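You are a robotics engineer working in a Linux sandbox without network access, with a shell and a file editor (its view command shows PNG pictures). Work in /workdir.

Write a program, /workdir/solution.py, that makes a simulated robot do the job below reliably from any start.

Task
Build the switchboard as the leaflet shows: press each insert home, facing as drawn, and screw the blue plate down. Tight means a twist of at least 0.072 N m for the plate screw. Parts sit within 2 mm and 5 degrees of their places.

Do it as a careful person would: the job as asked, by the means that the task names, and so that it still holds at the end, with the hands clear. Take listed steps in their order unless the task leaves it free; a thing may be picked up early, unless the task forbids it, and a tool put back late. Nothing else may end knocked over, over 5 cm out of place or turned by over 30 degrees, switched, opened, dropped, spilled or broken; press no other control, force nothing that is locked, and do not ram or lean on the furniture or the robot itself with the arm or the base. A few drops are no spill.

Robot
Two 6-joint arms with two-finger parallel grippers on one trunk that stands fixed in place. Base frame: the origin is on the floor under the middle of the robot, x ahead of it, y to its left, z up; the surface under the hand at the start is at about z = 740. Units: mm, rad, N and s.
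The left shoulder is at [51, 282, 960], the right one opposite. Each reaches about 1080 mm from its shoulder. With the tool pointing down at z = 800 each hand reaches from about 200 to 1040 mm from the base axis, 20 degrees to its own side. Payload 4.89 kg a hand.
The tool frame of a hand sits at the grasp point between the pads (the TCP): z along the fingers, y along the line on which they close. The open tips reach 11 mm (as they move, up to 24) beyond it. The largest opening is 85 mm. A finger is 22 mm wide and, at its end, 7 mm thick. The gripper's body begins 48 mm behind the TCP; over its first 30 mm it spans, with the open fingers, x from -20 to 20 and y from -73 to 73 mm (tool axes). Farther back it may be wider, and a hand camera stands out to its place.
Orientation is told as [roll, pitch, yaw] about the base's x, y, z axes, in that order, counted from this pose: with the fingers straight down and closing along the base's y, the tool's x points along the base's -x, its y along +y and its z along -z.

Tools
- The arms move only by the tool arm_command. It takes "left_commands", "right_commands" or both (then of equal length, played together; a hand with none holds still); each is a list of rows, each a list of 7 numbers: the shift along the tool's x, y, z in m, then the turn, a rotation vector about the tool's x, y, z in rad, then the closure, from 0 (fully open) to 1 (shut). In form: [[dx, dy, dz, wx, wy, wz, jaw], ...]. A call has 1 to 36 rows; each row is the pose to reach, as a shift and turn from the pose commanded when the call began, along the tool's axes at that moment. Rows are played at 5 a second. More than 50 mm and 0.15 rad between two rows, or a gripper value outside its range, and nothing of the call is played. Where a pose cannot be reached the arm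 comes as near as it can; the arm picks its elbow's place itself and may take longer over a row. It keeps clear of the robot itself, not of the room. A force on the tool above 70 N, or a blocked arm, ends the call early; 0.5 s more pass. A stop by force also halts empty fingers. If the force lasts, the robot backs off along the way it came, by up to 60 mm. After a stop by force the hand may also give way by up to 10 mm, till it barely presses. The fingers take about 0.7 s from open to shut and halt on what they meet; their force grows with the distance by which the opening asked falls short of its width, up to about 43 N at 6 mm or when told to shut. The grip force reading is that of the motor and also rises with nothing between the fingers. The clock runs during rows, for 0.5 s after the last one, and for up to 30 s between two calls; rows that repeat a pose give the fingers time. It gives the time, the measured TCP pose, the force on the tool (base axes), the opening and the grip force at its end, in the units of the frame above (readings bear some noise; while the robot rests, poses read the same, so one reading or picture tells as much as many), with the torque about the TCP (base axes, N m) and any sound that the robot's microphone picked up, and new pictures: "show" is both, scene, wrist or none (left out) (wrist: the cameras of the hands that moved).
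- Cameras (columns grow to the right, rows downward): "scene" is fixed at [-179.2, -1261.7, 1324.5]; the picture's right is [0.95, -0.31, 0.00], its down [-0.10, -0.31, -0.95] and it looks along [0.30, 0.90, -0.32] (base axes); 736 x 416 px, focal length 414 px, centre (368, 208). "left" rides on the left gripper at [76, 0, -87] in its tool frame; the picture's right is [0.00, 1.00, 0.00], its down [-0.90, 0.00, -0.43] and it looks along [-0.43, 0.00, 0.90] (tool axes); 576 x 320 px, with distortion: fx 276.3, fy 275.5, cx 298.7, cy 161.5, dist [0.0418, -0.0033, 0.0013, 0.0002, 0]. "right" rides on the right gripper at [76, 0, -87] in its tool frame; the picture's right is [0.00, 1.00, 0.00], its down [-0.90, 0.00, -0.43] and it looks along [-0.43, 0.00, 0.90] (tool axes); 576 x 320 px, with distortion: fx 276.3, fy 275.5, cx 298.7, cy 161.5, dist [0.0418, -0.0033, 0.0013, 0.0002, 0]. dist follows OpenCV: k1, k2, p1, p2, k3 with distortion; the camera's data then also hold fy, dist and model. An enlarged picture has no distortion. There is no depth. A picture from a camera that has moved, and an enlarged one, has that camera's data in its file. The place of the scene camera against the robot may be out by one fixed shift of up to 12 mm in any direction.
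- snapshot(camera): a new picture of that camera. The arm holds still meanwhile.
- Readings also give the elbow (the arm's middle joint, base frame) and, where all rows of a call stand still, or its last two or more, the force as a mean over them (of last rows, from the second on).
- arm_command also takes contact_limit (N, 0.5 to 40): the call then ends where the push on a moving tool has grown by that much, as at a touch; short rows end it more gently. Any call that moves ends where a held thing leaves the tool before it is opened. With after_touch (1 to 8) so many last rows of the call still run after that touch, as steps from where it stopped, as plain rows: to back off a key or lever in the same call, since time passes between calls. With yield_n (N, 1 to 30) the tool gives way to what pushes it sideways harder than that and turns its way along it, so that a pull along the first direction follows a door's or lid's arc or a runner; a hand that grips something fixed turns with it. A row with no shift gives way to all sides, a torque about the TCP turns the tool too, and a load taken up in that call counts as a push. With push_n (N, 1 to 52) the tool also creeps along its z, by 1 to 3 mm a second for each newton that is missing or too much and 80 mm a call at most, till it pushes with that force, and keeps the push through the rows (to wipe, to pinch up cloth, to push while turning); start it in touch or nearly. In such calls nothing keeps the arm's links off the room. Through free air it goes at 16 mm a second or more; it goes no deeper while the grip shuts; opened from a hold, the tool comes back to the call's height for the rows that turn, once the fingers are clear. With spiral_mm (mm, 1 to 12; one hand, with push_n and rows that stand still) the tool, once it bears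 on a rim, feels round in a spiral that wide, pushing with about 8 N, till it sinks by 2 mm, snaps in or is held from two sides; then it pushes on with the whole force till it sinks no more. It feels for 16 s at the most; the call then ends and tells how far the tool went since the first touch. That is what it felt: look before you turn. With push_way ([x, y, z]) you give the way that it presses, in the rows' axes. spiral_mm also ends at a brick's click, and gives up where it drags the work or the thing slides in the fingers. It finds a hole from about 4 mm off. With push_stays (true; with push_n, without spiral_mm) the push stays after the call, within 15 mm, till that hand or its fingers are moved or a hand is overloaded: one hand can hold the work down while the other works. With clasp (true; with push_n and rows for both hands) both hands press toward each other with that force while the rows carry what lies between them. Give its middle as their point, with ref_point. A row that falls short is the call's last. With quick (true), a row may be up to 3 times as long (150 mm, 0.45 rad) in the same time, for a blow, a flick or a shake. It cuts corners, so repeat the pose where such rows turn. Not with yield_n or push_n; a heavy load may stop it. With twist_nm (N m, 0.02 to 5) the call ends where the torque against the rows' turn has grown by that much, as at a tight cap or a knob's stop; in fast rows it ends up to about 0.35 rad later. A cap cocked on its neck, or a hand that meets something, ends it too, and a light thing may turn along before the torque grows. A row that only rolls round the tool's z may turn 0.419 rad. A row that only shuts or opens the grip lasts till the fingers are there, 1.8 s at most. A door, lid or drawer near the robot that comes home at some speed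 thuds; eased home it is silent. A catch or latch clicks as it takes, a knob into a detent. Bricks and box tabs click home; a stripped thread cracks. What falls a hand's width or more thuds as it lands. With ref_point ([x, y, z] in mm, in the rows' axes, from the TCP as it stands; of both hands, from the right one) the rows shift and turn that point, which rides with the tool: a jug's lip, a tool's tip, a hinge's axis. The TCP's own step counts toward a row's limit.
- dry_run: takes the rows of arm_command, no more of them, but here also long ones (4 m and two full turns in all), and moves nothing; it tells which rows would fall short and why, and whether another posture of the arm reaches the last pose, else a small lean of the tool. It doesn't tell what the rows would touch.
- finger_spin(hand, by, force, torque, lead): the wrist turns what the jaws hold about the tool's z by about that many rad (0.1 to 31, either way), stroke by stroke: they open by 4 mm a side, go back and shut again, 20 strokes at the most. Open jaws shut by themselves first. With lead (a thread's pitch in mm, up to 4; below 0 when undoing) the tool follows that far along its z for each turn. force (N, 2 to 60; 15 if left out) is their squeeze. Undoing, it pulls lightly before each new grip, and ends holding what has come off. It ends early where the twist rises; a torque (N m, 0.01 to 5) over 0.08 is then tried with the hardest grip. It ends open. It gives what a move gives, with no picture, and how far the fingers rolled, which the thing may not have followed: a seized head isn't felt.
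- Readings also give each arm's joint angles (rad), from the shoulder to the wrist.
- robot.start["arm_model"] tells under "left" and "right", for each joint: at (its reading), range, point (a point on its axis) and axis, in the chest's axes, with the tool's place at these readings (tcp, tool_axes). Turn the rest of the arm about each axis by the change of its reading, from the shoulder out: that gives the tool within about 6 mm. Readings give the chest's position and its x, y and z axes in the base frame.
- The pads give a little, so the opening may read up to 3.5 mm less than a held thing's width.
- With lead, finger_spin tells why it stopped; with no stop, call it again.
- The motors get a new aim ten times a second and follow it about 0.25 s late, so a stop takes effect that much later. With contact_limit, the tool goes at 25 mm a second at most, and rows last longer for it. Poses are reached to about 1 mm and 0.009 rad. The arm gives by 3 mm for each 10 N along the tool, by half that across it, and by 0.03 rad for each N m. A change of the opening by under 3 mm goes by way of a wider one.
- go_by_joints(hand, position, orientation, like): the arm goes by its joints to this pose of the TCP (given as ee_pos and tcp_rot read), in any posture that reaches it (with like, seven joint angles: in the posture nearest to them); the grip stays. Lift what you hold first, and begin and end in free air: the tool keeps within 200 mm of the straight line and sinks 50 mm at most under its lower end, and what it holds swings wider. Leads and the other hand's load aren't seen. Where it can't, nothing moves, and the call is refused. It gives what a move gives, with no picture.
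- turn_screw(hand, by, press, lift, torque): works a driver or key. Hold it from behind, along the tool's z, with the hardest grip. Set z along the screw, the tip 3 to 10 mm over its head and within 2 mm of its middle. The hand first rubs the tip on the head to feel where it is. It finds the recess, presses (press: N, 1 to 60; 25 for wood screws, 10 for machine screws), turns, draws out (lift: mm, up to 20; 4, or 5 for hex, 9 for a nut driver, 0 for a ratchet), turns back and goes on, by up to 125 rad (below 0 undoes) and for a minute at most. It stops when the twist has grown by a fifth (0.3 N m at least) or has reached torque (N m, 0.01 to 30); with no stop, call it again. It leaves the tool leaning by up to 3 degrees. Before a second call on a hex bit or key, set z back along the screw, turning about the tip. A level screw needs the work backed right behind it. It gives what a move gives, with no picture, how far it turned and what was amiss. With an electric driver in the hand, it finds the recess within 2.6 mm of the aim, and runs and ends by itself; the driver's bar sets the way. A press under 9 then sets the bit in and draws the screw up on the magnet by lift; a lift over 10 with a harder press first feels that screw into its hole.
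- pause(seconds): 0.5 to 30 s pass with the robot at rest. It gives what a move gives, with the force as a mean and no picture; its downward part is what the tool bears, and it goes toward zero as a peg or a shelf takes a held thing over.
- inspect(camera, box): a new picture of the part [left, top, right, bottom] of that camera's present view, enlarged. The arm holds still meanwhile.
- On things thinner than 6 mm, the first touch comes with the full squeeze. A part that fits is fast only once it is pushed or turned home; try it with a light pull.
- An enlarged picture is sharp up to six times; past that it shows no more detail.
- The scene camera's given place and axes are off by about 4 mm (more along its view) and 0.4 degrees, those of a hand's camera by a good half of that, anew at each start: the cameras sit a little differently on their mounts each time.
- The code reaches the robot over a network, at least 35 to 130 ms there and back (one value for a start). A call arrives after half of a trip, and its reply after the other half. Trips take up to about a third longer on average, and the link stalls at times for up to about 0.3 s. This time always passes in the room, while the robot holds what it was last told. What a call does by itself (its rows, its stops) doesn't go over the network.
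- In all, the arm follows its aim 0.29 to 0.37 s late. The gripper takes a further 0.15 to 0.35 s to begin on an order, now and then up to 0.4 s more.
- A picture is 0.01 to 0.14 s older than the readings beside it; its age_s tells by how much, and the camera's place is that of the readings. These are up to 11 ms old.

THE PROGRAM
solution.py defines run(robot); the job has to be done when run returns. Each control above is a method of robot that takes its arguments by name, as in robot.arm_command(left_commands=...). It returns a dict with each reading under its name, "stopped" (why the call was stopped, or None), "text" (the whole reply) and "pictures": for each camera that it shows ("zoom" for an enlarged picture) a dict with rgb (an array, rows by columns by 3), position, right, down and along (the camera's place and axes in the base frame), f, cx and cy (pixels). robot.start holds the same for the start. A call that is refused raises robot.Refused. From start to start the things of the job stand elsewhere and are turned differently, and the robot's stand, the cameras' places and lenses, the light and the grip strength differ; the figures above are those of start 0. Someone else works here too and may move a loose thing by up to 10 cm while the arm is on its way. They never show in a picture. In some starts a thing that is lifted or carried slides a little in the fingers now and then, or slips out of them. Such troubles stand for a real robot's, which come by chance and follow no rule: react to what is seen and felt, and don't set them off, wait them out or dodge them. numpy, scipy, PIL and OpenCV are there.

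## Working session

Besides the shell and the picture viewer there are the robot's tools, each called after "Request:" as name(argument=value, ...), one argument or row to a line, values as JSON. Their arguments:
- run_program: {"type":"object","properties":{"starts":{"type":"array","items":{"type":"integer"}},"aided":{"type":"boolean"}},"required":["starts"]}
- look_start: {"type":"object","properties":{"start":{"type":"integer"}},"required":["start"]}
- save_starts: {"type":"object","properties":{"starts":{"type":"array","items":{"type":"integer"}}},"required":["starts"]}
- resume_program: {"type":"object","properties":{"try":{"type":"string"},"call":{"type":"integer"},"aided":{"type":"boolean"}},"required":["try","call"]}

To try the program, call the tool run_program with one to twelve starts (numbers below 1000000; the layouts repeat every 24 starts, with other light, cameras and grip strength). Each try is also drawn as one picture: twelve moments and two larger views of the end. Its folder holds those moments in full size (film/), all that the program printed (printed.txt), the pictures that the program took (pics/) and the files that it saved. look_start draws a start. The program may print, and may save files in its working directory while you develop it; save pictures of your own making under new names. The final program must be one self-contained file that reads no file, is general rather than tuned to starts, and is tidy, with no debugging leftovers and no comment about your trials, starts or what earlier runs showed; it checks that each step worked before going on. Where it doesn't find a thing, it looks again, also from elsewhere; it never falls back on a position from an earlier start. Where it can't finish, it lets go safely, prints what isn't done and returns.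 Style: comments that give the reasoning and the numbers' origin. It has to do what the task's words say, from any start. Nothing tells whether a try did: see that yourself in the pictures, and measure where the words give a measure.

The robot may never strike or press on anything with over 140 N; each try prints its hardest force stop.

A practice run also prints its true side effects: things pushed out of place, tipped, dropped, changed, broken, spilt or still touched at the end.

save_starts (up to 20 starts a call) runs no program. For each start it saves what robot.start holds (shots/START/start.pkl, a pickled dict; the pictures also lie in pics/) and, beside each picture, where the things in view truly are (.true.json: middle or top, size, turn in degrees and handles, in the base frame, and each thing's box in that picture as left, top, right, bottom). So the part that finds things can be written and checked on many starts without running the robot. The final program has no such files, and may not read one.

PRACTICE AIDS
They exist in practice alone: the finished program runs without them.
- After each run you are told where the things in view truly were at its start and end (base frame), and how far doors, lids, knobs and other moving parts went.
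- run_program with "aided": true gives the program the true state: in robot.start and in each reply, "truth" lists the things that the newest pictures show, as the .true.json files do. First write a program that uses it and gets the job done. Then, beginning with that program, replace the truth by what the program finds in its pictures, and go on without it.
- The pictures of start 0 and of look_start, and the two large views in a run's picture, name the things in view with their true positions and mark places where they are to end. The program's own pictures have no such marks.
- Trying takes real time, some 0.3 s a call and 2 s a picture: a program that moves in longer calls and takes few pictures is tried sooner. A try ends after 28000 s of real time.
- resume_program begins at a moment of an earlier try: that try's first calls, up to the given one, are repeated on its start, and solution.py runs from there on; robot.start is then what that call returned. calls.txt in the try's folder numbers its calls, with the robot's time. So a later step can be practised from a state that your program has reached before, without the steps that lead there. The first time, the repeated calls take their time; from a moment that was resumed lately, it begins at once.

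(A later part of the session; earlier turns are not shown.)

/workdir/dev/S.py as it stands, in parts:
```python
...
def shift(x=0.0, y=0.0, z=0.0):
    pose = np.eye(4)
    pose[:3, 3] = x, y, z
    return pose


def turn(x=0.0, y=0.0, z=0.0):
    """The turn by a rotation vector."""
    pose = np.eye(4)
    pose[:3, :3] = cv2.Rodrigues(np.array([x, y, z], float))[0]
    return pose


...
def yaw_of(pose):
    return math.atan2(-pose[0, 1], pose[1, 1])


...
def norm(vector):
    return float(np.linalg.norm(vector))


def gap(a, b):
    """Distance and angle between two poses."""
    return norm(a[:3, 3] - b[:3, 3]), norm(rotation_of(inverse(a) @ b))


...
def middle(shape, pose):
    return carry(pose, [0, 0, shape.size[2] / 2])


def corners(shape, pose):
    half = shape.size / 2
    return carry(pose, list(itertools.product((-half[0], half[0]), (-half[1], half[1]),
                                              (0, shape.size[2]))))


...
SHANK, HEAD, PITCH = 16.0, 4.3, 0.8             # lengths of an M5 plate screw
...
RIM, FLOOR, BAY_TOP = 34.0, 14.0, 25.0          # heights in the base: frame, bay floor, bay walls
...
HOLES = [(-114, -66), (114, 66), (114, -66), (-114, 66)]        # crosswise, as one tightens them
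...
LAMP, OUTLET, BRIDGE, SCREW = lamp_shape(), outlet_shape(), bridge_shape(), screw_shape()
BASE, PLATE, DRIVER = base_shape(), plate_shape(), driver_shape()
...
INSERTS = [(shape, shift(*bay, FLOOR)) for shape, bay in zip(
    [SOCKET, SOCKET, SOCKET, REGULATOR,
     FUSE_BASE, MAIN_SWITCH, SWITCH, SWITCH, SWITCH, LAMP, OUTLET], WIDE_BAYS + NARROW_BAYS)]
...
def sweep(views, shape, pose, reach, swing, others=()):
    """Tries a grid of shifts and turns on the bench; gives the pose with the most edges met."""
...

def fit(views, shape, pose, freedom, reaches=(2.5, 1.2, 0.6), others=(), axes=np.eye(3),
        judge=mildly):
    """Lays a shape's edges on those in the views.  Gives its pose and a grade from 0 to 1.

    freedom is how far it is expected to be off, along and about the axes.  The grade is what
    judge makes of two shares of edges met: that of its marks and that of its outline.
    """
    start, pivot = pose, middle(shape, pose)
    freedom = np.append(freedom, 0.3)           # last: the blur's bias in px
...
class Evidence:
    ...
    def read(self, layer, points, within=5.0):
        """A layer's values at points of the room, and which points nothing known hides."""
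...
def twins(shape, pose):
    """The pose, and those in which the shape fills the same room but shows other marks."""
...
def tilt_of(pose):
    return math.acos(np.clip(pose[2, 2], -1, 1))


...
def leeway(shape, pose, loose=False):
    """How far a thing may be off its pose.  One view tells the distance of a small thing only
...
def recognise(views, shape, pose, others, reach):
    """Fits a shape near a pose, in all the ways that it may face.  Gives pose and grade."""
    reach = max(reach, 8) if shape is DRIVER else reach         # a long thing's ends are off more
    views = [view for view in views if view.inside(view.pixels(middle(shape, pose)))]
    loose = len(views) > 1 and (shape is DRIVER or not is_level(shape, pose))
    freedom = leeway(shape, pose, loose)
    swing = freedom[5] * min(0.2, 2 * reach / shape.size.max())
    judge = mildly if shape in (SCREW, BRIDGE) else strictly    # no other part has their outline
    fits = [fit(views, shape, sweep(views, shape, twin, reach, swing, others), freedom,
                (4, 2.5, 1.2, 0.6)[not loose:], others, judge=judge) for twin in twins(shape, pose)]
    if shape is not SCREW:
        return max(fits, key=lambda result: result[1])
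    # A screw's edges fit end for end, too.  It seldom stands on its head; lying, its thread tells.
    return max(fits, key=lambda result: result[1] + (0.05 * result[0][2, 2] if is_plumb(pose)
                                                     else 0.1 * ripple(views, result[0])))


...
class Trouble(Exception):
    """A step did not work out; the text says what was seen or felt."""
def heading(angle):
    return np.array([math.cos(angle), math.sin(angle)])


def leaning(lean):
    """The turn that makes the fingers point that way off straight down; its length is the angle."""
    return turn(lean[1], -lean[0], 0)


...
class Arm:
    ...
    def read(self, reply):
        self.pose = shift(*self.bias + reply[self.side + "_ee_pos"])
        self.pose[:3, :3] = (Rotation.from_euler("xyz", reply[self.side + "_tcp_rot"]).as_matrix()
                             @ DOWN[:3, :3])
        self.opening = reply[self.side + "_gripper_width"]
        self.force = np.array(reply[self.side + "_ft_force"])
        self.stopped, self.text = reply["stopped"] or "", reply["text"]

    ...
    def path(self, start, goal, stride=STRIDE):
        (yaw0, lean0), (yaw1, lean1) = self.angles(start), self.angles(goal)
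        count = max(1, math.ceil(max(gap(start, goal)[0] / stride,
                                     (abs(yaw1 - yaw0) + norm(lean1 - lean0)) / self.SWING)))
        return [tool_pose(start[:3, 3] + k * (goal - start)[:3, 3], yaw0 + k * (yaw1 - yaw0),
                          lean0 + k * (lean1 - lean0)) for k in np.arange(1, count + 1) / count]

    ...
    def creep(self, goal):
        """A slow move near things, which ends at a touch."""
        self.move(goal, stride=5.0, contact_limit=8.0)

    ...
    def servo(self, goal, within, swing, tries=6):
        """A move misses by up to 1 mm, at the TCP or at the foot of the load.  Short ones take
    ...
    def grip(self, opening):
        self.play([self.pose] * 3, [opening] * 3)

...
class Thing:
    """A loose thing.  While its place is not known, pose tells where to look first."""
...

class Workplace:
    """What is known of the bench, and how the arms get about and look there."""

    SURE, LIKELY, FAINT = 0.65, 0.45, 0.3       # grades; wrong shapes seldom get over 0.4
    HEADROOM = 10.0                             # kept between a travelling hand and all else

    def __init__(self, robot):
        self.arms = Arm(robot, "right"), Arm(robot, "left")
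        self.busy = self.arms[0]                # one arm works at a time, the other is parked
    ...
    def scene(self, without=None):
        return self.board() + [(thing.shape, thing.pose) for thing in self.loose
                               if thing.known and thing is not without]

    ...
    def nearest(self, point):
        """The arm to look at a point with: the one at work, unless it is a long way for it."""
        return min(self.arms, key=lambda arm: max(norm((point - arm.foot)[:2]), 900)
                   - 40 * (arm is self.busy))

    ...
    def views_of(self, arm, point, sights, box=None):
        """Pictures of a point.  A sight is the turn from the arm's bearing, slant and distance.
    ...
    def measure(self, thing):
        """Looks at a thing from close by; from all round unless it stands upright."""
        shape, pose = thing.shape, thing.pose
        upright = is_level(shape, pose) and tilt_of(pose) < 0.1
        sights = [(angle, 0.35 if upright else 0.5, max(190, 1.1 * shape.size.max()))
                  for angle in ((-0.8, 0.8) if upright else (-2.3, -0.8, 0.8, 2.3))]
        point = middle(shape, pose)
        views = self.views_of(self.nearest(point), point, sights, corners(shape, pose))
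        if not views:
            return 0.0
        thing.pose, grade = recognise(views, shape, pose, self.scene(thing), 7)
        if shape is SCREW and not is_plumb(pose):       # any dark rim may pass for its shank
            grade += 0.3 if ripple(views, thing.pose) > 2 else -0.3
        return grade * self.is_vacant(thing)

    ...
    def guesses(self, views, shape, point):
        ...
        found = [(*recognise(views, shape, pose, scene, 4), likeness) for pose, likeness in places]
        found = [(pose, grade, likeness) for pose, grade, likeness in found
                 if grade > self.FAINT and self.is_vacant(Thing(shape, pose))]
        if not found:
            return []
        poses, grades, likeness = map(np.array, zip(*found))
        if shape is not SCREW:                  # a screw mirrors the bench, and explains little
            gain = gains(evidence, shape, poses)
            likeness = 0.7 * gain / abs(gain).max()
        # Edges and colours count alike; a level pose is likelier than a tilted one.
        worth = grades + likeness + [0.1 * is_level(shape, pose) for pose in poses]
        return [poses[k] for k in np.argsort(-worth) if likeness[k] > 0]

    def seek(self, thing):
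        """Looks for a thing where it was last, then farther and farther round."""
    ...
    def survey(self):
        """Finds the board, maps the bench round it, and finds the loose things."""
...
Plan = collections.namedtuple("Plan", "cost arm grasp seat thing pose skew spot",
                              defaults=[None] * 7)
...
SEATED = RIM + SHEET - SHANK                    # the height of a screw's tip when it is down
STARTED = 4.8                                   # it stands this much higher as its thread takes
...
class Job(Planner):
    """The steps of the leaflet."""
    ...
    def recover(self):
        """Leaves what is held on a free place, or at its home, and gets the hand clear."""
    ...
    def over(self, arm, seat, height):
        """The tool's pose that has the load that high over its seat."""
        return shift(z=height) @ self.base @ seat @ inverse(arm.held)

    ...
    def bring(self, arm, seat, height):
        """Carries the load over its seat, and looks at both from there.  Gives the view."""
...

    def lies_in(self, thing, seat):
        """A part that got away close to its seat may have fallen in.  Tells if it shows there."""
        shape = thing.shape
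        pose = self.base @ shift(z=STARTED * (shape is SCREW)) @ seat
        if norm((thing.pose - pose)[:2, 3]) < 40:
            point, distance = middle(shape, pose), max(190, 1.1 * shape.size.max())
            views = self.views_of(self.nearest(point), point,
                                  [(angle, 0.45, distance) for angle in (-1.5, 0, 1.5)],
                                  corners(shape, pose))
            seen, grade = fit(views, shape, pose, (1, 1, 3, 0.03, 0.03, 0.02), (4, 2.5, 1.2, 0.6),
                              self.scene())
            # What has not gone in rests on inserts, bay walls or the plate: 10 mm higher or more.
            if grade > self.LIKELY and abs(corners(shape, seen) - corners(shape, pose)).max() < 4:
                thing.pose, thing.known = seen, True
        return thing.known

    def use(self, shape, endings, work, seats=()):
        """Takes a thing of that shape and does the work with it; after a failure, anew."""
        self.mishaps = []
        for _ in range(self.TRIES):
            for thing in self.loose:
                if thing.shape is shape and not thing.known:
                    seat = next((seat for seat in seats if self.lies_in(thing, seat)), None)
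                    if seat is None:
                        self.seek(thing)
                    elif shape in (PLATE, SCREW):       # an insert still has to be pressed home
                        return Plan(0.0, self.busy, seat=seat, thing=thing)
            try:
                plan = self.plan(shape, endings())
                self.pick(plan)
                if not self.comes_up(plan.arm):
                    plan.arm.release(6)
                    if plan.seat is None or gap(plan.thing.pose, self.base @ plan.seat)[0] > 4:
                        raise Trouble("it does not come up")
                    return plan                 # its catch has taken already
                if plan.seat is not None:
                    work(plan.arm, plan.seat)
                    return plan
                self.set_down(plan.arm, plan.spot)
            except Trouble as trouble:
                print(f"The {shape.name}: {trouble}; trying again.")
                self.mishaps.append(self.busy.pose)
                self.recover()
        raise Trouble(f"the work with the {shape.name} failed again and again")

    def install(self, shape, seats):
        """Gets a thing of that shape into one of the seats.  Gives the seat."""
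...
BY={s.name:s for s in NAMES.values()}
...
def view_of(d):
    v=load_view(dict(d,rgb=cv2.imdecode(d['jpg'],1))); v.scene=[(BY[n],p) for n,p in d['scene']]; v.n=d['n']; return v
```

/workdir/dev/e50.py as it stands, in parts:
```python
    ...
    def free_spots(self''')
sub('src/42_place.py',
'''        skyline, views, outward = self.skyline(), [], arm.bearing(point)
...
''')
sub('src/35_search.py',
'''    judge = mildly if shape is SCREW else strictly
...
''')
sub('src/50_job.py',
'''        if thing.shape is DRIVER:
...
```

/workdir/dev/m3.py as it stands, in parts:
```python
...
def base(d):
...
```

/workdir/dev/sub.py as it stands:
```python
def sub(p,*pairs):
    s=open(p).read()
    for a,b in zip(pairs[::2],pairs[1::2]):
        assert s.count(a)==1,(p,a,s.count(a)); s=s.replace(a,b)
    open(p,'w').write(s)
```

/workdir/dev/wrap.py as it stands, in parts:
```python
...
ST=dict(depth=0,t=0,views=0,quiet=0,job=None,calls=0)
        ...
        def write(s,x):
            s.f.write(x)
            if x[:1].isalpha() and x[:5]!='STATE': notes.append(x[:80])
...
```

```bash
cd /workdir && python3 - <<'E'
import sys,re; sys.path.insert(0,'dev')
from sub import sub
s=open('src/50_job.py').read()
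a=s.index('    def lies_in('); b=s.index('    def use(')
s=s[:a]+'''    def lies_in(self, thing, seat):
        """A part that got away close to its seat may lean in it, or have dropped right in.  Looks
        for it there, and tells whether it is in."""
        shape, others = thing.shape, self.scene()
        pose = self.base @ shift(z=STARTED * (shape is SCREW)) @ seat
        if norm((thing.pose - pose)[:2, 3]) > 40:
            return False
        point, first = middle(shape, pose), self.chance.uniform(-0.3, 0.3)
        sights = [(first + angle, 0.45, max(190, 1.1 * shape.size.max())) for angle in (-1.5, 0, 1.5)]
        views, fits = self.views_of(self.nearest(point), point, sights, corners(shape, pose)), []
        leans = [tilt * heading(k * math.pi / 4) for tilt in (0.25, 0.5, 0.75) for k in range(8)]
        for lean in [np.zeros(2)] + leans * (shape is not PLATE):
            # A leaning insert has a corner on its catch; a leaning screw, its tip at the base's rim.
            start = pose @ leaning(lean)
            start[2, 3] += (7 * lean.any() if shape is SCREW
                            else 2 + pose[2, 3] - corners(shape, start)[:, 2].min())
            fits.append(fit(views, shape, sweep(views, shape, start, 6, 0, others),
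                            leeway(shape, start, True), (4, 2.5, 1.2, 0.6), others,
                            judge=judge_of(shape)))
        seen, grade = max(fits, key=lambda result: result[1])
        if grade > self.LIKELY:
            thing.pose, thing.known = seen, True
        # What has not gone in has one end 7 mm up or more.
        return thing.known and gap(seen, pose)[0] < 3 and tilt_of(seen) * shape.size.max() < 4

'''+s[b:]
open('src/50_job.py','w').write(s)
sub('src/50_job.py','''                    seat = next((seat for seat in seats if self.lies_in(thing, seat)), None)
                    if seat is None:
                        self.seek(thing)
                    elif shape in (PLATE, SCREW):       # an insert still has to be pressed home
                        return Plan(0.0, self.busy, seat=seat, thing=thing)
''','''                    for seat in seats:          # an insert that is in still has to be pressed home
                        if self.lies_in(thing, seat) and shape in (PLATE, SCREW):
                            return Plan(0.0, self.busy, seat=seat, thing=thing)
                    if not thing.known:
                        self.seek(thing)
''','''        sights = [(first + angle, 0.45, max(190, 1.1 * shape.size.max())) for angle in (-1.5, 0, 1.5)]
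''','''        sights = [(first + angle, 0.45, close_range(shape)) for angle in (-1.5, 0, 1.5)]
''','''            # A leaning insert has a corner on its catch; a leaning screw, its tip at the base's rim.
''','''            # Leaning, an insert has a corner on its catch, and a screw its tip at the base's rim.
''')
sub('src/42_place.py','''max(190, 1.1 * shape.size.max()))''','''close_range(shape))''','''class Workplace:''','''def close_range(shape):
    """The distance for a close look: the fingers stay clear, and all of the thing is in view."""
    return max(190, 1.1 * shape.size.max())


class Workplace:''','gain / abs(gain).max()','gain / (abs(gain).max() + 1e-9)')
sub('src/35_search.py','''    judge = mildly if shape in (SCREW, BRIDGE) else strictly    # no other part has their outline
''','','''                (4, 2.5, 1.2, 0.6)[not loose:], others, judge=judge) for twin in twins(shape, pose)]
''','''                (4, 2.5, 1.2, 0.6)[not loose:], others, judge=judge_of(shape))
            for twin in twins(shape, pose)]
''')
sub('src/30_vision.py','''def fit(views''','''def judge_of(shape):
    """For a thing that is yet to be recognised.  Screw and bridge have outlines of their own."""
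    return mildly if shape in (SCREW, BRIDGE) else strictly


def fit(views''')
E
cat > dev/lh.py <<'E'


# ---- dev: let parts go just over their seats (short)
def _build(self):
    self.survey()
    robot = self.arms[0].robot
    rng = np.random.default_rng(int(abs(robot.start['left_ee_pos'][0]) * 10))
    drops = []
    looks = [0]; _guesses = self.guesses
    def guesses(*a):
        looks[0] += 1
        if looks[0] > 3: raise KeyError
        return _guesses(*a)
    self.guesses = guesses
    def wrapped(name):
        f = getattr(self, name)
        def g(arm, seat):
            if not drops: return f(arm, seat)
            h, dx, dy, yaw = drops.pop()
            self.bring(arm, seat, 50)
            s = shift(dx, dy) @ seat @ turn(z=yaw)
            arm.creep(self.over(arm, s, max(h, 25))); arm.servo(self.over(arm, s, h), 0.5, 0.008)
            print('DROP %s %s' % (arm.load.shape.name, h)); looks[0] = 0
            arm.load = None; arm.grip(arm.width + 4)
            raise Trouble('let go')
        setattr(self, name, g)
    for n in 'press_in', 'lay_plate', 'start_screw': wrapped(n)
    self.TRIES = 7
    def attempt(shape, seats):
        try: return self.install(shape, seats)
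        except (KeyError, Trouble) as e:
            print('FAILED %s' % e); self.recover(); ST['depth'] = 0
            self.loose = [t for t in self.loose if t.known]
    attempt(INSERTS[9][0], [INSERTS[9][1]])
    drops[:] = [(int(rng.choice([18, 30, 36])), 0, 0, 0), (int(rng.choice([14, 25, 30])), 0, 0, 0)]
    if attempt(INSERTS[10][0], [INSERTS[10][1]]) is None: return
    drops[:] = [(4, 0, 0, 0)]
    if attempt(PLATE, [shift(z=RIM)]) is None: return
    free = [shift(x, y, SEATED) for x, y in HOLES]
    for h in SHANK - 1, SHANK + 1:
        drops[:] = [(h, 0, 0, 0)]
        used = attempt(SCREW, free)
        if used is None: return
        free = [seat for seat in free if gap(seat, used)[0] > 1]
Job.build = _build
E
dev/mk.sh dev/lh.py dev/wrap.py; awk 'length>100' src/*.py; cat > dev/g3.py <<'E'
import sys; sys.path.insert(0,'dev')
from S import *
def PY(T): return '(%.1f %.1f %.1f y%.1f t%.1f)'%(*T[:3,3],math.degrees(yaw_of(T)),math.degrees(tilt_of(T)))
for d,name,vs,seat,was,later in pickle.load(open('dev/k45.pkl','rb'))[int(sys.argv[1])::2]:
    vs=[view_of(v) for v in vs]; sc=vs[0].scene
    for shape in [BY[name]]+[OUTLET]*(name=='cream switch' and was=='False'):
        j=Job.__new__(Job); j.base=sc[0][1]; j.scene=lambda *a:sc; j.chance=np.random.default_rng(0); j.nearest=lambda p:None; j.views_of=lambda *a:vs
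        t=Thing(shape,j.base@seat,False); r=j.lies_in(t,seat)
        print(d,vs[0].n,shape.name,was,r,t.known and PY(t.pose))
j.views_of=lambda *a:[]; t=Thing(shape,j.base@seat,False); print(j.lies_in(t,seat))
E
(python3 dev/g3.py 0 > /tmp/a0 & python3 dev/g3.py 1 > /tmp/a1; wait); cat /tmp/a0 /tmp/a1 | sort -k3,3 -s
```

```text
False
False
301852 93 charging outlet False False False
69755 113 charging outlet False False False
479449 124 charging outlet False False (566.3 -214.5 766.4 y-103.1 t44.7)
69755 88 charging outlet False False False
841940 145 charging outlet False False (810.2 -198.7 757.0 y-161.8 t9.4)
207502 160 cream switch True True (806.4 -106.8 755.5 y-85.1 t0.6)
301852 93 cream switch False False False
69755 113 cream switch False False False
301852 122 cream switch True True (544.8 -121.3 755.6 y-92.7 t0.5)
69755 88 cream switch False False False
378158 78 fuse base False False (800.0 -140.3 760.8 y-61.7 t12.6)
69755 70 fuse base True True (790.7 56.6 755.3 y-91.6 t1.2)
378158 155 fuse bridge False False (798.9 -141.4 777.7 y-60.9 t17.3)
841940 78 fuse base True True (976.2 -143.5 754.6 y-162.2 t0.3)
479449 78 main switch True True (560.6 -73.9 756.0 y-90.4 t0.3)
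841940 92 main switch False False (952.4 -151.5 759.2 y-162.4 t30.5)
301852 136 pilot lamp True True (542.9 -150.1 755.1 y-92.5 t1.3)
69755 142 pilot lamp False False (786.9 -83.7 765.5 y-97.6 t46.2)
207502 224 plate True True (839.3 -104.2 773.7 y-85.0 t0.1)
301852 180 plate False False False
378158 187 plate False False False
69755 182 plate False False (819.1 -29.5 784.0 y-91.1 t0.1)
69755 212 plate True True (820.8 -29.3 773.5 y-92.2 t0.1)
207502 209 plate False False False
301852 165 plate False False (583.3 -94.5 782.5 y-91.9 t1.1)
301852 195 plate True True (578.5 -94.2 773.5 y-92.8 t0.1)
378158 202 plate True True (872.1 -199.7 773.5 y-60.2 t0.1)
69755 197 plate False False (816.1 -28.2 782.3 y-91.9 t0.5)
207502 124 regulator True True (881.4 -179.8 755.7 y-85.1 t0.6)
378158 64 regulator True True (941.7 -250.6 754.7 y-60.2 t0.6)
479449 58 regulator True True (627.3 -210.2 755.6 y-90.4 t0.7)
301852 203 screw True True (638.2 -210.7 765.0 y-92.7 t3.3)
301852 232 screw False False False
378158 210 screw False False False
378158 314 screw False False False
69755 228 screw False False (884.1 -145.0 771.7 y-92.5 t16.3)
207502 232 screw False False (783.3 -222.4 773.0 y-74.8 t29.1)
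301852 211 screw False False False
378158 311 screw True True (872.7 -67.4 765.1 y-59.9 t3.2)
69755 220 screw True True (749.7 -141.7 765.0 y-91.8 t4.3)
207502 106 socket True True (877.4 -127.8 756.1 y-85.2 t0.7)
```

Request:
run_program(
  starts=[479449,207502,69755,841940],
)

```text
start 479449: the program ran to its end; ended at 341 s after 137 calls; force stops 0; side effects: none; picture: runs/046_start479449/film.png
truly, at the start (base frame, mm): wooden switchboard base middle [592.0, -133.0, 757.0], turned -91.0 degrees; blue face plate middle [543.0, -389.0, 746.0], turned 1.0 degrees; three pin socket middle [682.0, 158.0, 755.0], turned -177.0 degrees; three pin socket middle [609.0, 305.0, 755.0], turned -45.0 degrees; three pin socket middle [722.0, -217.0, 755.0], turned 103.0 degrees; iron regulator middle [799.0, 10.0, 759.0], turned -22.0 degrees; fuse base middle [664.0, 26.0, 755.0], turned -78.0 degrees; red main switch middle [550.0, 158.0, 757.0], turned 6.0 degrees; cream switch middle [909.0, 206.0, 757.0], turned -12.0 degrees; cream switch middle [841.0, 208.0, 757.0], turned 100.0 degrees; cream switch middle [575.0, 221.0, 757.0], turned -94.0 degrees; green pilot lamp middle [695.0, 230.0, 756.0], turned 152.0 degrees; black charging outlet middle [605.0, 93.0, 755.0], turned -114.0 degrees; white fuse bridge middle [855.0, 160.0, 752.0], turned 150.0 degrees; plate screw middle [598.0, -277.0, 750.0], turned -112.0 degrees; plate screw middle [512.0, 82.0, 750.0], turned -143.0 degrees
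truly, at the end (base frame, mm): wooden switchboard base middle [592.0, -133.0, 757.0], turned -91.0 degrees; blue face plate middle [543.0, -389.0, 746.0], turned 1.0 degrees; three pin socket middle [682.0, 158.0, 755.0], turned -177.0 degrees; three pin socket middle [609.0, 305.0, 755.0], turned -45.0 degrees; three pin socket middle [722.0, -217.0, 755.0], turned 103.0 degrees; iron regulator middle [799.0, 10.0, 759.0], turned -22.0 degrees; fuse base middle [664.0, 26.0, 755.0], turned -78.0 degrees; red main switch middle [550.0, 158.0, 757.0], turned 6.0 degrees; cream switch middle [909.0, 206.0, 757.0], turned -12.0 degrees; cream switch middle [841.0, 208.0, 757.0], turned 100.0 degrees; cream switch middle [575.0, 221.0, 757.0], turned -94.0 degrees; green pilot lamp middle [558.0, -190.0, 770.0], turned -91.0 degrees; black charging outlet middle [605.0, 93.0, 755.0], turned -114.0 degrees; white fuse bridge middle [855.0, 160.0, 752.0], turned 150.0 degrees; plate screw middle [598.0, -277.0, 750.0], turned -112.0 degrees; rusty cell middle [591.0, -719.0, 779.0], turned -90.0 degrees
293s real, 59s cpu, 84 calls, 55 views
FAILED

start 207502: the program ran to its end; ended at 779 s after 385 calls; force stops 0; side effects: none; picture: runs/046_start207502/film.png
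truly, at the start (base frame, mm): wooden switchboard base middle [840.0, -107.0, 757.0], turned -85.0 degrees; blue face plate middle [737.0, -338.0, 746.0], turned -3.0 degrees; three pin socket middle [944.0, 260.0, 755.0], turned -120.0 degrees; three pin socket middle [618.0, 281.0, 755.0], turned 96.0 degrees; three pin socket middle [715.0, 93.0, 755.0], turned 88.0 degrees; iron regulator middle [924.0, 80.0, 759.0], turned -141.0 degrees; fuse base middle [1017.0, 209.0, 755.0], turned 67.0 degrees; red main switch middle [650.0, 84.0, 757.0], turned 32.0 degrees; cream switch middle [711.0, 18.0, 757.0], turned 97.0 degrees; cream switch middle [853.0, 74.0, 757.0], turned -16.0 degrees; cream switch middle [609.0, 209.0, 757.0], turned 134.0 degrees; green pilot lamp middle [717.0, -65.0, 756.0], turned 177.0 degrees; black charging outlet middle [638.0, -181.0, 755.0], turned 136.0 degrees; white fuse bridge middle [775.0, 249.0, 752.0], turned 53.0 degrees; plate screw middle [745.0, 209.0, 750.0], turned -36.0 degrees; plate screw middle [615.0, 37.0, 750.0], turned -52.0 degrees
truly, at the end (base frame, mm): wooden switchboard base middle [840.0, -107.0, 757.0], turned -85.0 degrees; blue face plate middle [840.0, -106.0, 780.0], turned -85.0 degrees; three pin socket middle [944.0, 260.0, 755.0], turned -120.0 degrees; three pin socket middle [618.0, 281.0, 755.0], turned 96.0 degrees; three pin socket middle [715.0, 93.0, 755.0], turned 88.0 degrees; iron regulator middle [924.0, 80.0, 759.0], turned -141.0 degrees; fuse base middle [1017.0, 209.0, 755.0], turned 67.0 degrees; red main switch middle [650.0, 84.0, 757.0], turned 32.0 degrees; cream switch middle [711.0, 18.0, 757.0], turned 97.0 degrees; cream switch middle [854.0, 144.0, 757.0],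 turned -15.0 degrees; cream switch middle [609.0, 209.0, 757.0], turned 134.0 degrees; green pilot lamp middle [812.0, -167.0, 770.0], turned -85.0 degrees; black charging outlet middle [814.0, -196.0, 769.0], turned 96.0 degrees; white fuse bridge middle [775.0, 249.0, 752.0], turned 53.0 degrees; plate screw middle [764.0, 1.0, 776.0], turned -97.0 degrees; plate screw middle [917.0, -214.0, 776.0], turned 165.0 degrees
625s real, 62s cpu, 260 calls, 127 views
DROP charging outlet 30
The charging outlet: let go; trying again.
DROP charging outlet 30
The charging outlet: let go; trying again.
DROP plate 4
The plate: let go; trying again.
DROP screw 15.0

start 69755: the program ran to its end; ended at 570 s after 260 calls; force stops 0; side effects: none; picture: runs/046_start69755/film.png
truly, at the start (base frame, mm): wooden switchboard base middle [822.0, -34.0, 757.0], turned -92.0 degrees; blue face plate middle [801.0, -250.0, 746.0], turned 1.0 degrees; three pin socket middle [962.0, 16.0, 755.0], turned 90.0 degrees; three pin socket middle [742.0, 210.0, 755.0], turned 108.0 degrees; three pin socket middle [668.0, 136.0, 755.0], turned 148.0 degrees; iron regulator middle [908.0, 198.0, 759.0], turned 148.0 degrees; fuse base middle [959.0, 431.0, 755.0], turned -138.0 degrees; red main switch middle [794.0, 396.0, 757.0], turned 103.0 degrees; cream switch middle [658.0, -134.0, 757.0], turned -132.0 degrees; cream switch middle [919.0, 298.0, 757.0], turned 147.0 degrees; cream switch middle [717.0, 387.0, 757.0], turned -2.0 degrees; green pilot lamp middle [843.0, 292.0, 756.0], turned -150.0 degrees; black charging outlet middle [971.0, 78.0, 755.0], turned 1.0 degrees; white fuse bridge middle [882.0, 409.0, 752.0], turned 20.0 degrees;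 plate screw middle [668.0, 230.0, 750.0], turned 141.0 degrees; plate screw middle [797.0, 314.0, 750.0], turned 29.0 degrees
truly, at the end (base frame, mm): wooden switchboard base middle [822.0, -34.0, 757.0], turned -92.0 degrees; blue face plate middle [801.0, -250.0, 746.0], turned 1.0 degrees; three pin socket middle [962.0, 16.0, 755.0], turned 90.0 degrees; three pin socket middle [742.0, 210.0, 755.0], turned 108.0 degrees; three pin socket middle [668.0, 136.0, 755.0], turned 148.0 degrees; iron regulator middle [908.0, 198.0, 759.0], turned 148.0 degrees; fuse base middle [959.0, 431.0, 755.0], turned -138.0 degrees; red main switch middle [794.0, 396.0, 757.0], turned 103.0 degrees; cream switch middle [658.0, -134.0, 757.0], turned -132.0 degrees; cream switch middle [919.0, 298.0, 757.0], turned 147.0 degrees; cream switch middle [717.0, 387.0, 757.0], turned -2.0 degrees; green pilot lamp middle [786.0, -91.0, 770.0], turned -92.0 degrees; black charging outlet middle [785.0, -118.0, 773.0], turned -93.0 degrees; white fuse bridge middle [882.0, 409.0, 752.0], turned 20.0 degrees; plate screw middle [668.0, 230.0, 750.0], turned 141.0 degrees; plate screw middle [797.0, 314.0, 750.0], turned 29.0 degrees
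454s real, 60s cpu, 165 calls, 97 views
The pilot lamp: it slipped out of the fingers; trying again.
DROP charging outlet 25
The charging outlet: let go; trying again.
The charging outlet: it lies otherwise than it seemed from afar; trying again.
The charging outlet: it does not come up; trying again.
The charging outlet: it is not where it was seen; trying again.
The charging outlet: the fingers closed to 48 mm, not 45; trying again.

start 841940: the program ran to its end; ended at 658 s after 335 calls; force stops 0; side effects: none; picture: runs/046_start841940/film.png
truly, at the start (base frame, mm): wooden switchboard base middle [905.0, -203.0, 757.0], turned -162.0 degrees; blue face plate middle [907.0, -429.0, 746.0], turned -4.0 degrees; three pin socket middle [1055.0, 96.0, 755.0], turned -19.0 degrees; three pin socket middle [966.0, 91.0, 755.0], turned -180.0 degrees; three pin socket middle [934.0, 162.0, 755.0], turned -94.0 degrees; iron regulator middle [973.0, 14.0, 759.0], turned 16.0 degrees; fuse base middle [791.0, 199.0, 755.0], turned -109.0 degrees; red main switch middle [794.0, 46.0, 757.0], turned -30.0 degrees; cream switch middle [876.0, -37.0, 757.0], turned -95.0 degrees; cream switch middle [787.0, -44.0, 757.0], turned -171.0 degrees; cream switch middle [808.0, 272.0, 757.0], turned 152.0 degrees; green pilot lamp middle [859.0, 191.0, 756.0], turned 66.0 degrees; black charging outlet middle [726.0, 263.0, 755.0], turned -154.0 degrees; white fuse bridge middle [1055.0, -50.0, 752.0], turned 71.0 degrees; plate screw middle [911.0, 84.0, 750.0], turned -25.0 degrees; plate screw middle [739.0, 22.0, 750.0], turned -168.0 degrees
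truly, at the end (base frame, mm): wooden switchboard base middle [905.0, -203.0, 757.0], turned -162.0 degrees; blue face plate middle [904.0, -203.0, 780.0], turned -162.0 degrees; three pin socket middle [1055.0, 96.0, 755.0], turned -19.0 degrees; three pin socket middle [966.0, 91.0, 755.0], turned -180.0 degrees; three pin socket middle [934.0, 162.0, 755.0], turned -94.0 degrees; iron regulator middle [973.0, 14.0, 759.0], turned 16.0 degrees; fuse base middle [791.0, 199.0, 755.0], turned -109.0 degrees; red main switch middle [794.0, 46.0, 757.0], turned -30.0 degrees; cream switch middle [876.0, -37.0, 757.0], turned -95.0 degrees; cream switch middle [787.0, -44.0, 757.0], turned -171.0 degrees; cream switch middle [808.0, 272.0, 757.0], turned 152.0 degrees; green pilot lamp middle [839.0, -189.0, 770.0], turned 18.0 degrees; black charging outlet middle [811.0, -198.0, 769.0], turned 18.0 degrees; white fuse bridge middle [1055.0, -50.0, 752.0], turned 71.0 degrees; plate screw middle [911.0, 84.0, 750.0], turned -25.0 degrees; plate screw middle [817.0, -301.0, 776.0], turned -129.0 degrees
544s real, 67s cpu, 225 calls, 112 views
The pilot lamp: it is not between the fingers; trying again.
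DROP charging outlet 25
The charging outlet: let go; trying again.
DROP charging outlet 30
The charging outlet: let go; trying again.
DROP plate 4
The plate: let go; trying again.
```

```bash
cd /workdir; for d in runs/046_*; do echo "== $d"; grep -E "^(DROP|The |Stopped|FAILED|While)|> seek|< install|lies_in.*True|> pick" $d/out.txt | grep -v "let go" | sed 's/  */ /g' | cut -c1-135; done
```

```text
== runs/046_start207502
 253 > pick Plan(0.49 right pilot lamp(715.4 -65.0 740.0 y-2.0 t0.0) w45 [715.4 -65.0 784.2 y-2 l0.00] seat(58.0 -34.0 14.0 y180.0 t0.0
 297 < install -> (58.0 -34.0 14.0 y180.0 t0.0) 
 297 > pick Plan(0.25 right charging outlet(637.0 -181.1 740.0 y136.1 t0.0) w45 [637.0 -181.1 784.3 y-44 l0.00] seat(87.0 -34.0 14.0 y1
DROP charging outlet 30
 347 > pick Plan(2.02 right charging outlet(815.4 -200.7 764.3 y-81.8 t29.4) w45 [805.5 -185.9 807.8 y-82 l0.25] seat(87.0 -34.0 14.0 y
DROP charging outlet 30
 413 > pick Plan(2.19 right charging outlet(819.3 -200.7 764.7 y-84.6 t29.5) w45 [809.2 -182.8 805.0 y95 l0.43] seat(87.0 -34.0 14.0 y-
 450 < install -> (87.0 -34.0 14.0 y-0.0 t0.0) 
 450 > pick Plan(0.17 right plate(736.5 -337.7 739.4 y-3.2 t0.0) w7 [736.5 -337.7 768.9 y-3 l0.00] seat(0.0 0.0 34.0 y-0.0 t0.0))
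DROP plate 4
 493 > pick Plan(0.40 right plate(839.7 -106.9 780.7 y-84.8 t3.3) w7 [839.5 -105.2 810.2 y95 l0.06] seat(0.0 0.0 34.0 y-0.0 t0.0))
 538 < install -> (0.0 0.0 34.0 y-0.0 t0.0) 
 538 > pick Plan(0.20 right screw(614.3 38.1 740.0 y-0.0 t0.0) w9 [614.3 38.1 777.6 y105 l0.00] seat(114.0 66.0 21.0 y-129.7 t0.0))
DROP screw 15.0
 578 < lies_in screw(915.3 -213.7 765.2 y-84.7 t1.3) (114.0 66.0 21.0 y-0.0 t0.0) -> True 
 581 < install -> (114.0 66.0 21.0 y-0.0 t0.0) 
 581 > pick Plan(0.33 left screw(804.0 133.2 740.0 y-0.0 t0.0) w9 [804.0 133.2 777.6 y-15 l0.00] seat(-114.0 -66.0 21.0 y50.3 t0.0))
DROP screw 17.0
 635 > seek screw(764.3 0.6 777.4 y-35.2 t0.2)
 722 > pick Plan(0.09 left screw(743.8 210.1 740.0 y-0.0 t0.0) w9 [743.8 210.1 777.6 y-0 l0.00] seat(-114.0 -66.0 21.0 y20.3 t0.0))
 770 < install -> (-114.0 -66.0 21.0 y20.3 t0.0) 
== runs/046_start479449
 215 > pick Plan(0.25 right pilot lamp(695.0 228.5 740.0 y152.7 t0.0) w45 [695.0 228.5 784.2 y-27 l0.00] seat(58.0 -34.0 14.0 y180.0 t0
 254 < install -> (58.0 -34.0 14.0 y180.0 t0.0) 
 254 > seek charging outlet(592.6 -132.7 740.0 y-90.3 t0.0)
FAILED 
== runs/046_start69755
 194 > pick Plan(0.17 left pilot lamp(842.9 292.1 740.0 y30.2 t0.0) w45 [842.9 292.1 784.2 y30 l0.00] seat(58.0 -34.0 14.0 y180.0 t0.0)
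The pilot lamp: it slipped out of the fingers; trying again.
 213 > seek pilot lamp(808.7 56.0 789.1 y134.5 t0.3)
 251 > pick Plan(0.50 left pilot lamp(810.1 74.5 773.6 y-31.5 t1.2) w45 [810.6 75.3 817.8 y149 l0.02] seat(58.0 -34.0 14.0 y-0.0 t0.0))
 290 < install -> (58.0 -34.0 14.0 y-0.0 t0.0) 
 290 > pick Plan(1.34 left charging outlet(970.0 78.0 740.0 y-178.7 t0.0) w45 [963.5 77.9 786.5 y1 l0.30] seat(87.0 -34.0 14.0 y-0.0 t0
DROP charging outlet 25
 324 > pick Plan(2.15 left charging outlet(792.0 -116.7 760.8 y-98.4 t15.6) w45 [780.5 -114.9 805.5 y-98 l0.28] seat(87.0 -34.0 14.0 y-
The charging outlet: it lies otherwise than it seemed from afar; trying again.
 349 > pick Plan(1.69 left charging outlet(787.6 -121.5 760.4 y85.2 t21.6) w45 [784.4 -110.5 805.9 y-95 l0.11] seat(87.0 -34.0 14.0 y-0
The charging outlet: it does not come up; trying again.
 402 > pick Plan(1.89 left charging outlet(787.0 -122.3 759.2 y-92.6 t23.3) w45 [786.7 -104.8 799.8 y87 l0.41] seat(87.0 -34.0 14.0 y18
The charging outlet: it is not where it was seen; trying again.
 446 > pick Plan(2.24 left charging outlet(782.7 -118.1 759.0 y-86.8 t14.4) w45 [789.6 -109.6 801.8 y93 l0.25] seat(87.0 -34.0 14.0 y-0
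The charging outlet: the fingers closed to 48 mm, not 45; trying again.
 484 > pick Plan(2.34 right charging outlet(781.7 -117.7 758.8 y-87.0 t14.1) w45 [789.8 -115.4 805.0 y-87 l0.21] seat(87.0 -34.0 14.0 y
The charging outlet: it lies otherwise than it seemed from afar; trying again.
 518 > pick Plan(2.14 right charging outlet(785.0 -124.8 761.1 y-92.3 t28.4) w45 [785.7 -101.5 799.8 y88 l0.60] seat(87.0 -34.0 14.0 y1
The charging outlet: it does not come up; trying again.
FAILED the work with the charging outlet failed again and again
== runs/046_start841940
 198 > pick Plan(2.58 left pilot lamp(859.3 191.5 740.0 y66.3 t0.0) w22 [859.3 191.5 774.1 y-24 l0.00] spot(740.0 120.0 740.0 y-90.0 t0
The pilot lamp: it is not between the fingers; trying again.
 212 > seek pilot lamp(859.3 191.0 740.0 y-113.7 t0.0)
 238 > pick Plan(2.68 left pilot lamp(879.8 243.4 740.0 y50.1 t0.0) w45 [879.8 243.4 784.2 y50 l0.00] spot(740.0 120.0 740.0 y180.0 t0.
 271 > pick Plan(0.37 right pilot lamp(739.5 119.1 740.0 y180.0 t0.0) w45 [739.5 119.1 784.2 y-0 l0.00] seat(58.0 -34.0 14.0 y180.0 t0.
 317 < install -> (58.0 -34.0 14.0 y180.0 t0.0) 
 317 > pick Plan(0.84 right charging outlet(724.9 263.4 740.0 y26.4 t0.0) w45 [721.1 261.5 786.0 y26 l0.20] seat(87.0 -34.0 14.0 y180.0
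DROP charging outlet 25
 352 > pick Plan(0.71 right charging outlet(809.1 -206.7 763.4 y-165.8 t0.8) w45 [808.5 -206.5 807.6 y14 l0.01] seat(87.0 -34.0 14.0 y-
DROP charging outlet 30
 395 > pick Plan(2.26 right charging outlet(814.6 -204.5 764.0 y-172.1 t36.5) w45 [792.7 -197.3 804.9 y8 l0.38] seat(87.0 -34.0 14.0 y1
 447 < install -> (87.0 -34.0 14.0 y180.0 t0.0) 
 447 > pick Plan(0.30 right plate(907.7 -428.1 739.3 y-3.6 t0.0) w7 [907.7 -428.1 768.9 y-4 l0.00] seat(0.0 0.0 34.0 y-0.0 t0.0))
DROP plate 4
 491 < lies_in plate(904.2 -202.9 773.6 y-161.5 t0.1) (0.0 0.0 34.0 y-0.0 t0.0) -> True 
 493 < install -> (0.0 0.0 34.0 y-0.0 t0.0) 
 493 > pick Plan(0.02 right screw(704.8 51.0 740.0 y-0.0 t0.0) w9 [704.8 51.0 777.6 y30 l0.00] seat(114.0 -66.0 21.0 y-20.3 t0.0))
DROP screw 15.0
 531 < lies_in screw(775.0 -175.9 764.7 y-161.5 t2.2) (114.0 -66.0 21.0 y-0.0 t0.0) -> True 
 534 < install -> (114.0 -66.0 21.0 y-0.0 t0.0) 
 534 > pick Plan(0.08 right screw(743.6 -30.7 740.0 y-0.0 t0.0) w9 [743.6 -30.7 777.6 y15 l0.00] seat(114.0 66.0 21.0 y20.3 t0.0))
DROP screw 17.0
 572 > seek screw(817.1 -301.4 777.6 y-141.4 t0.1)
 613 > pick Plan(0.13 right screw(738.7 22.7 740.0 y-0.0 t0.0) w9 [738.7 22.7 777.6 y30 l0.00] seat(114.0 66.0 21.0 y50.3 t0.0))
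 651 < install -> (114.0 66.0 21.0 y50.3 t0.0) 
```

```bash
cd /workdir && ls src dev | head -100 && wc -l src/*.py && grep -n "def lies_in" -A70 src/*.py | head -150
```

```text
dev:
S.py
S_old.py
b1.py
core1.py
dbg.py
dh.py
e50.py
e51.py
e52.py
f1.py
f2.py
f3.py
f4.py
f5.py
f6.py
f7.py
f8.py
fast.py
fuse.pkl
g1.py
g2.py
g3.py
k45.pkl
lh.py
lib0.py
m1.py
m2.py
m3.py
m4.py
mk.sh
mon.sh
mont.py
old50.py
p1.py
scr.pkl
sh.py
skip.py
sub.py
t1.py
t10.py
t11.py
t12.py
t13.py
t14.py
t15.py
t16.py
t17.py
t18.py
t19.py
t2.py
t20.py
t21.py
t22.py
t23.py
t24.py
t25.py
t26.py
t27.py
t28.py
t29.py
t3.py
t30.py
t31.py
t32.py
t33.py
t34.py
t35.py
t36.py
t37.py
t38.py
t4.py
t40.py
t41.py
t42.py
t43.py
t44.py
t45.py
t46.py
t47.py
t48.py
t49.py
t5.py
t6.py
t7.py
t8.py
t9.py
v1.py
v2.py
wrap.py
x1.py
x10.py
x11.py
x2.py
x3.py
x4.py
x4h.py
x5.py
x6.py
x7.py
    69 src/10_basics.py
   293 src/20_shapes.py
   217 src/30_vision.py
   295 src/35_search.py
    79 src/37_bench.py
   280 src/40_arm.py
   290 src/42_place.py
   238 src/45_plan.py
   548 src/50_job.py
  2309 total
src/50_job.py:263:    def lies_in(self, thing, seat):
src/50_job.py-264-        """A part that got away close to its seat may lean in it, or have dropped right in.  Looks
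src/50_job.py-265-        for it there, and tells whether it is in."""
src/50_job.py-266-        shape, others = thing.shape, self.scene()
src/50_job.py-267-        pose = self.base @ shift(z=STARTED * (shape is SCREW)) @ seat
src/50_job.py-268-        if norm((thing.pose - pose)[:2, 3]) > 40:
src/50_job.py-269-            return False
src/50_job.py-270-        point, first = middle(shape, pose), self.chance.uniform(-0.3, 0.3)
src/50_job.py-271-        sights = [(first + angle, 0.45, close_range(shape)) for angle in (-1.5, 0, 1.5)]
src/50_job.py-272-        views, fits = self.views_of(self.nearest(point), point, sights, corners(shape, pose)), []
src/50_job.py-273-        leans = [tilt * heading(k * math.pi / 4) for tilt in (0.25, 0.5, 0.75) for k in range(8)]
src/50_job.py-274-        for lean in [np.zeros(2)] + leans * (shape is not PLATE):
src/50_job.py-275-            # Leaning, an insert has a corner on its catch, and a screw its tip at the base's rim.
src/50_job.py-276-            start = pose @ leaning(lean)
src/50_job.py-277-            start[2, 3] += (7 * lean.any() if shape is SCREW
src/50_job.py-278-                            else 2 + pose[2, 3] - corners(shape, start)[:, 2].min())
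src/50_job.py-279-            fits.append(fit(views, shape, sweep(views, shape, start, 6, 0, others),
src/50_job.py-280-                            leeway(shape, start, True), (4, 2.5, 1.2, 0.6), others,
src/50_job.py-281-                            judge=judge_of(shape)))
src/50_job.py-282-        seen, grade = max(fits, key=lambda result: result[1])
src/50_job.py-283-        if grade > self.LIKELY:
src/50_job.py-284-            thing.pose, thing.known = seen, True
src/50_job.py-285-        # What has not gone in has one end 7 mm up or more.
src/50_job.py-286-        return thing.known and gap(seen, pose)[0] < 3 and tilt_of(seen) * shape.size.max() < 4
src/50_job.py-287-
src/50_job.py-288-    def use(self, shape, endings, work, seats=()):
src/50_job.py-289-        """Takes a thing of that shape and does the work with it; after a failure, anew."""
src/50_job.py-290-        self.mishaps = []
src/50_job.py-291-        for _ in range(self.TRIES):
src/50_job.py-292-            for thing in self.loose:
src/50_job.py-293-                if thing.shape is shape and not thing.known:
src/50_job.py-294-                    for seat in seats:          # an insert that is in still has to be pressed home
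src/50_job.py-295-                        if self.lies_in(thing, seat) and shape in (PLATE, SCREW):
src/50_job.py-296-                            return Plan(0.0, self.busy, seat=seat, thing=thing)
src/50_job.py-297-                    if not thing.known:
src/50_job.py-298-                        self.seek(thing)
src/50_job.py-299-            try:
src/50_job.py-300-                plan = self.plan(shape, endings())
src/50_job.py-301-                self.pick(plan)
src/50_job.py-302-                if not self.comes_up(plan.arm):
src/50_job.py-303-                    plan.arm.release(6)
src/50_job.py-304-                    if plan.seat is None or gap(plan.thing.pose, self.base @ plan.seat)[0] > 4:
src/50_job.py-305-                        raise Trouble("it does not come up")
src/50_job.py-306-                    return plan                 # its catch has taken already
src/50_job.py-307-                if plan.seat is not None:
src/50_job.py-308-                    work(plan.arm, plan.seat)
src/50_job.py-309-                    return plan
src/50_job.py-310-                self.set_down(plan.arm, plan.spot)
src/50_job.py-311-            except Trouble as trouble:
src/50_job.py-312-                print(f"The {shape.name}: {trouble}; trying again.")
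src/50_job.py-313-                self.mishaps.append(self.busy.pose)
src/50_job.py-314-                self.recover()
src/50_job.py-315-        raise Trouble(f"the work with the {shape.name} failed again and again")
src/50_job.py-316-
src/50_job.py-317-    def install(self, shape, seats):
src/50_job.py-318-        """Gets a thing of that shape into one of the seats.  Gives the seat."""
src/50_job.py-319-        work = {PLATE: self.lay_plate, SCREW: self.start_screw}.get(shape, self.press_in)
src/50_job.py-320-        plan = self.use(shape, lambda: self.endings(shape, seats), work, seats)
src/50_job.py-321-        self.loose.remove(plan.thing)
src/50_job.py-322-        self.fitted.append((shape, shift(z=STARTED * (shape is SCREW)) @ plan.seat))
src/50_job.py-323-        plan.arm.rise(30)
src/50_job.py-324-        return plan.seat
src/50_job.py-325-
src/50_job.py-326-    # ---- the screwdriver
src/50_job.py-327-
src/50_job.py-328-    def upright(self, arm, spot, height, swing=0.0):
src/50_job.py-329-        """The screwdriver's pose with its tip that high over a spot of the plate.  The hand is on
src/50_job.py-330-        the arm's side of it, swung round it by that angle."""
src/50_job.py-331-        point = carry(self.base, [*spot, RIM + SHEET + height])
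src/50_job.py-332-        return shift(*point) @ turn(z=arm.bearing(point) + math.pi + swing)
src/50_job.py-333-
```

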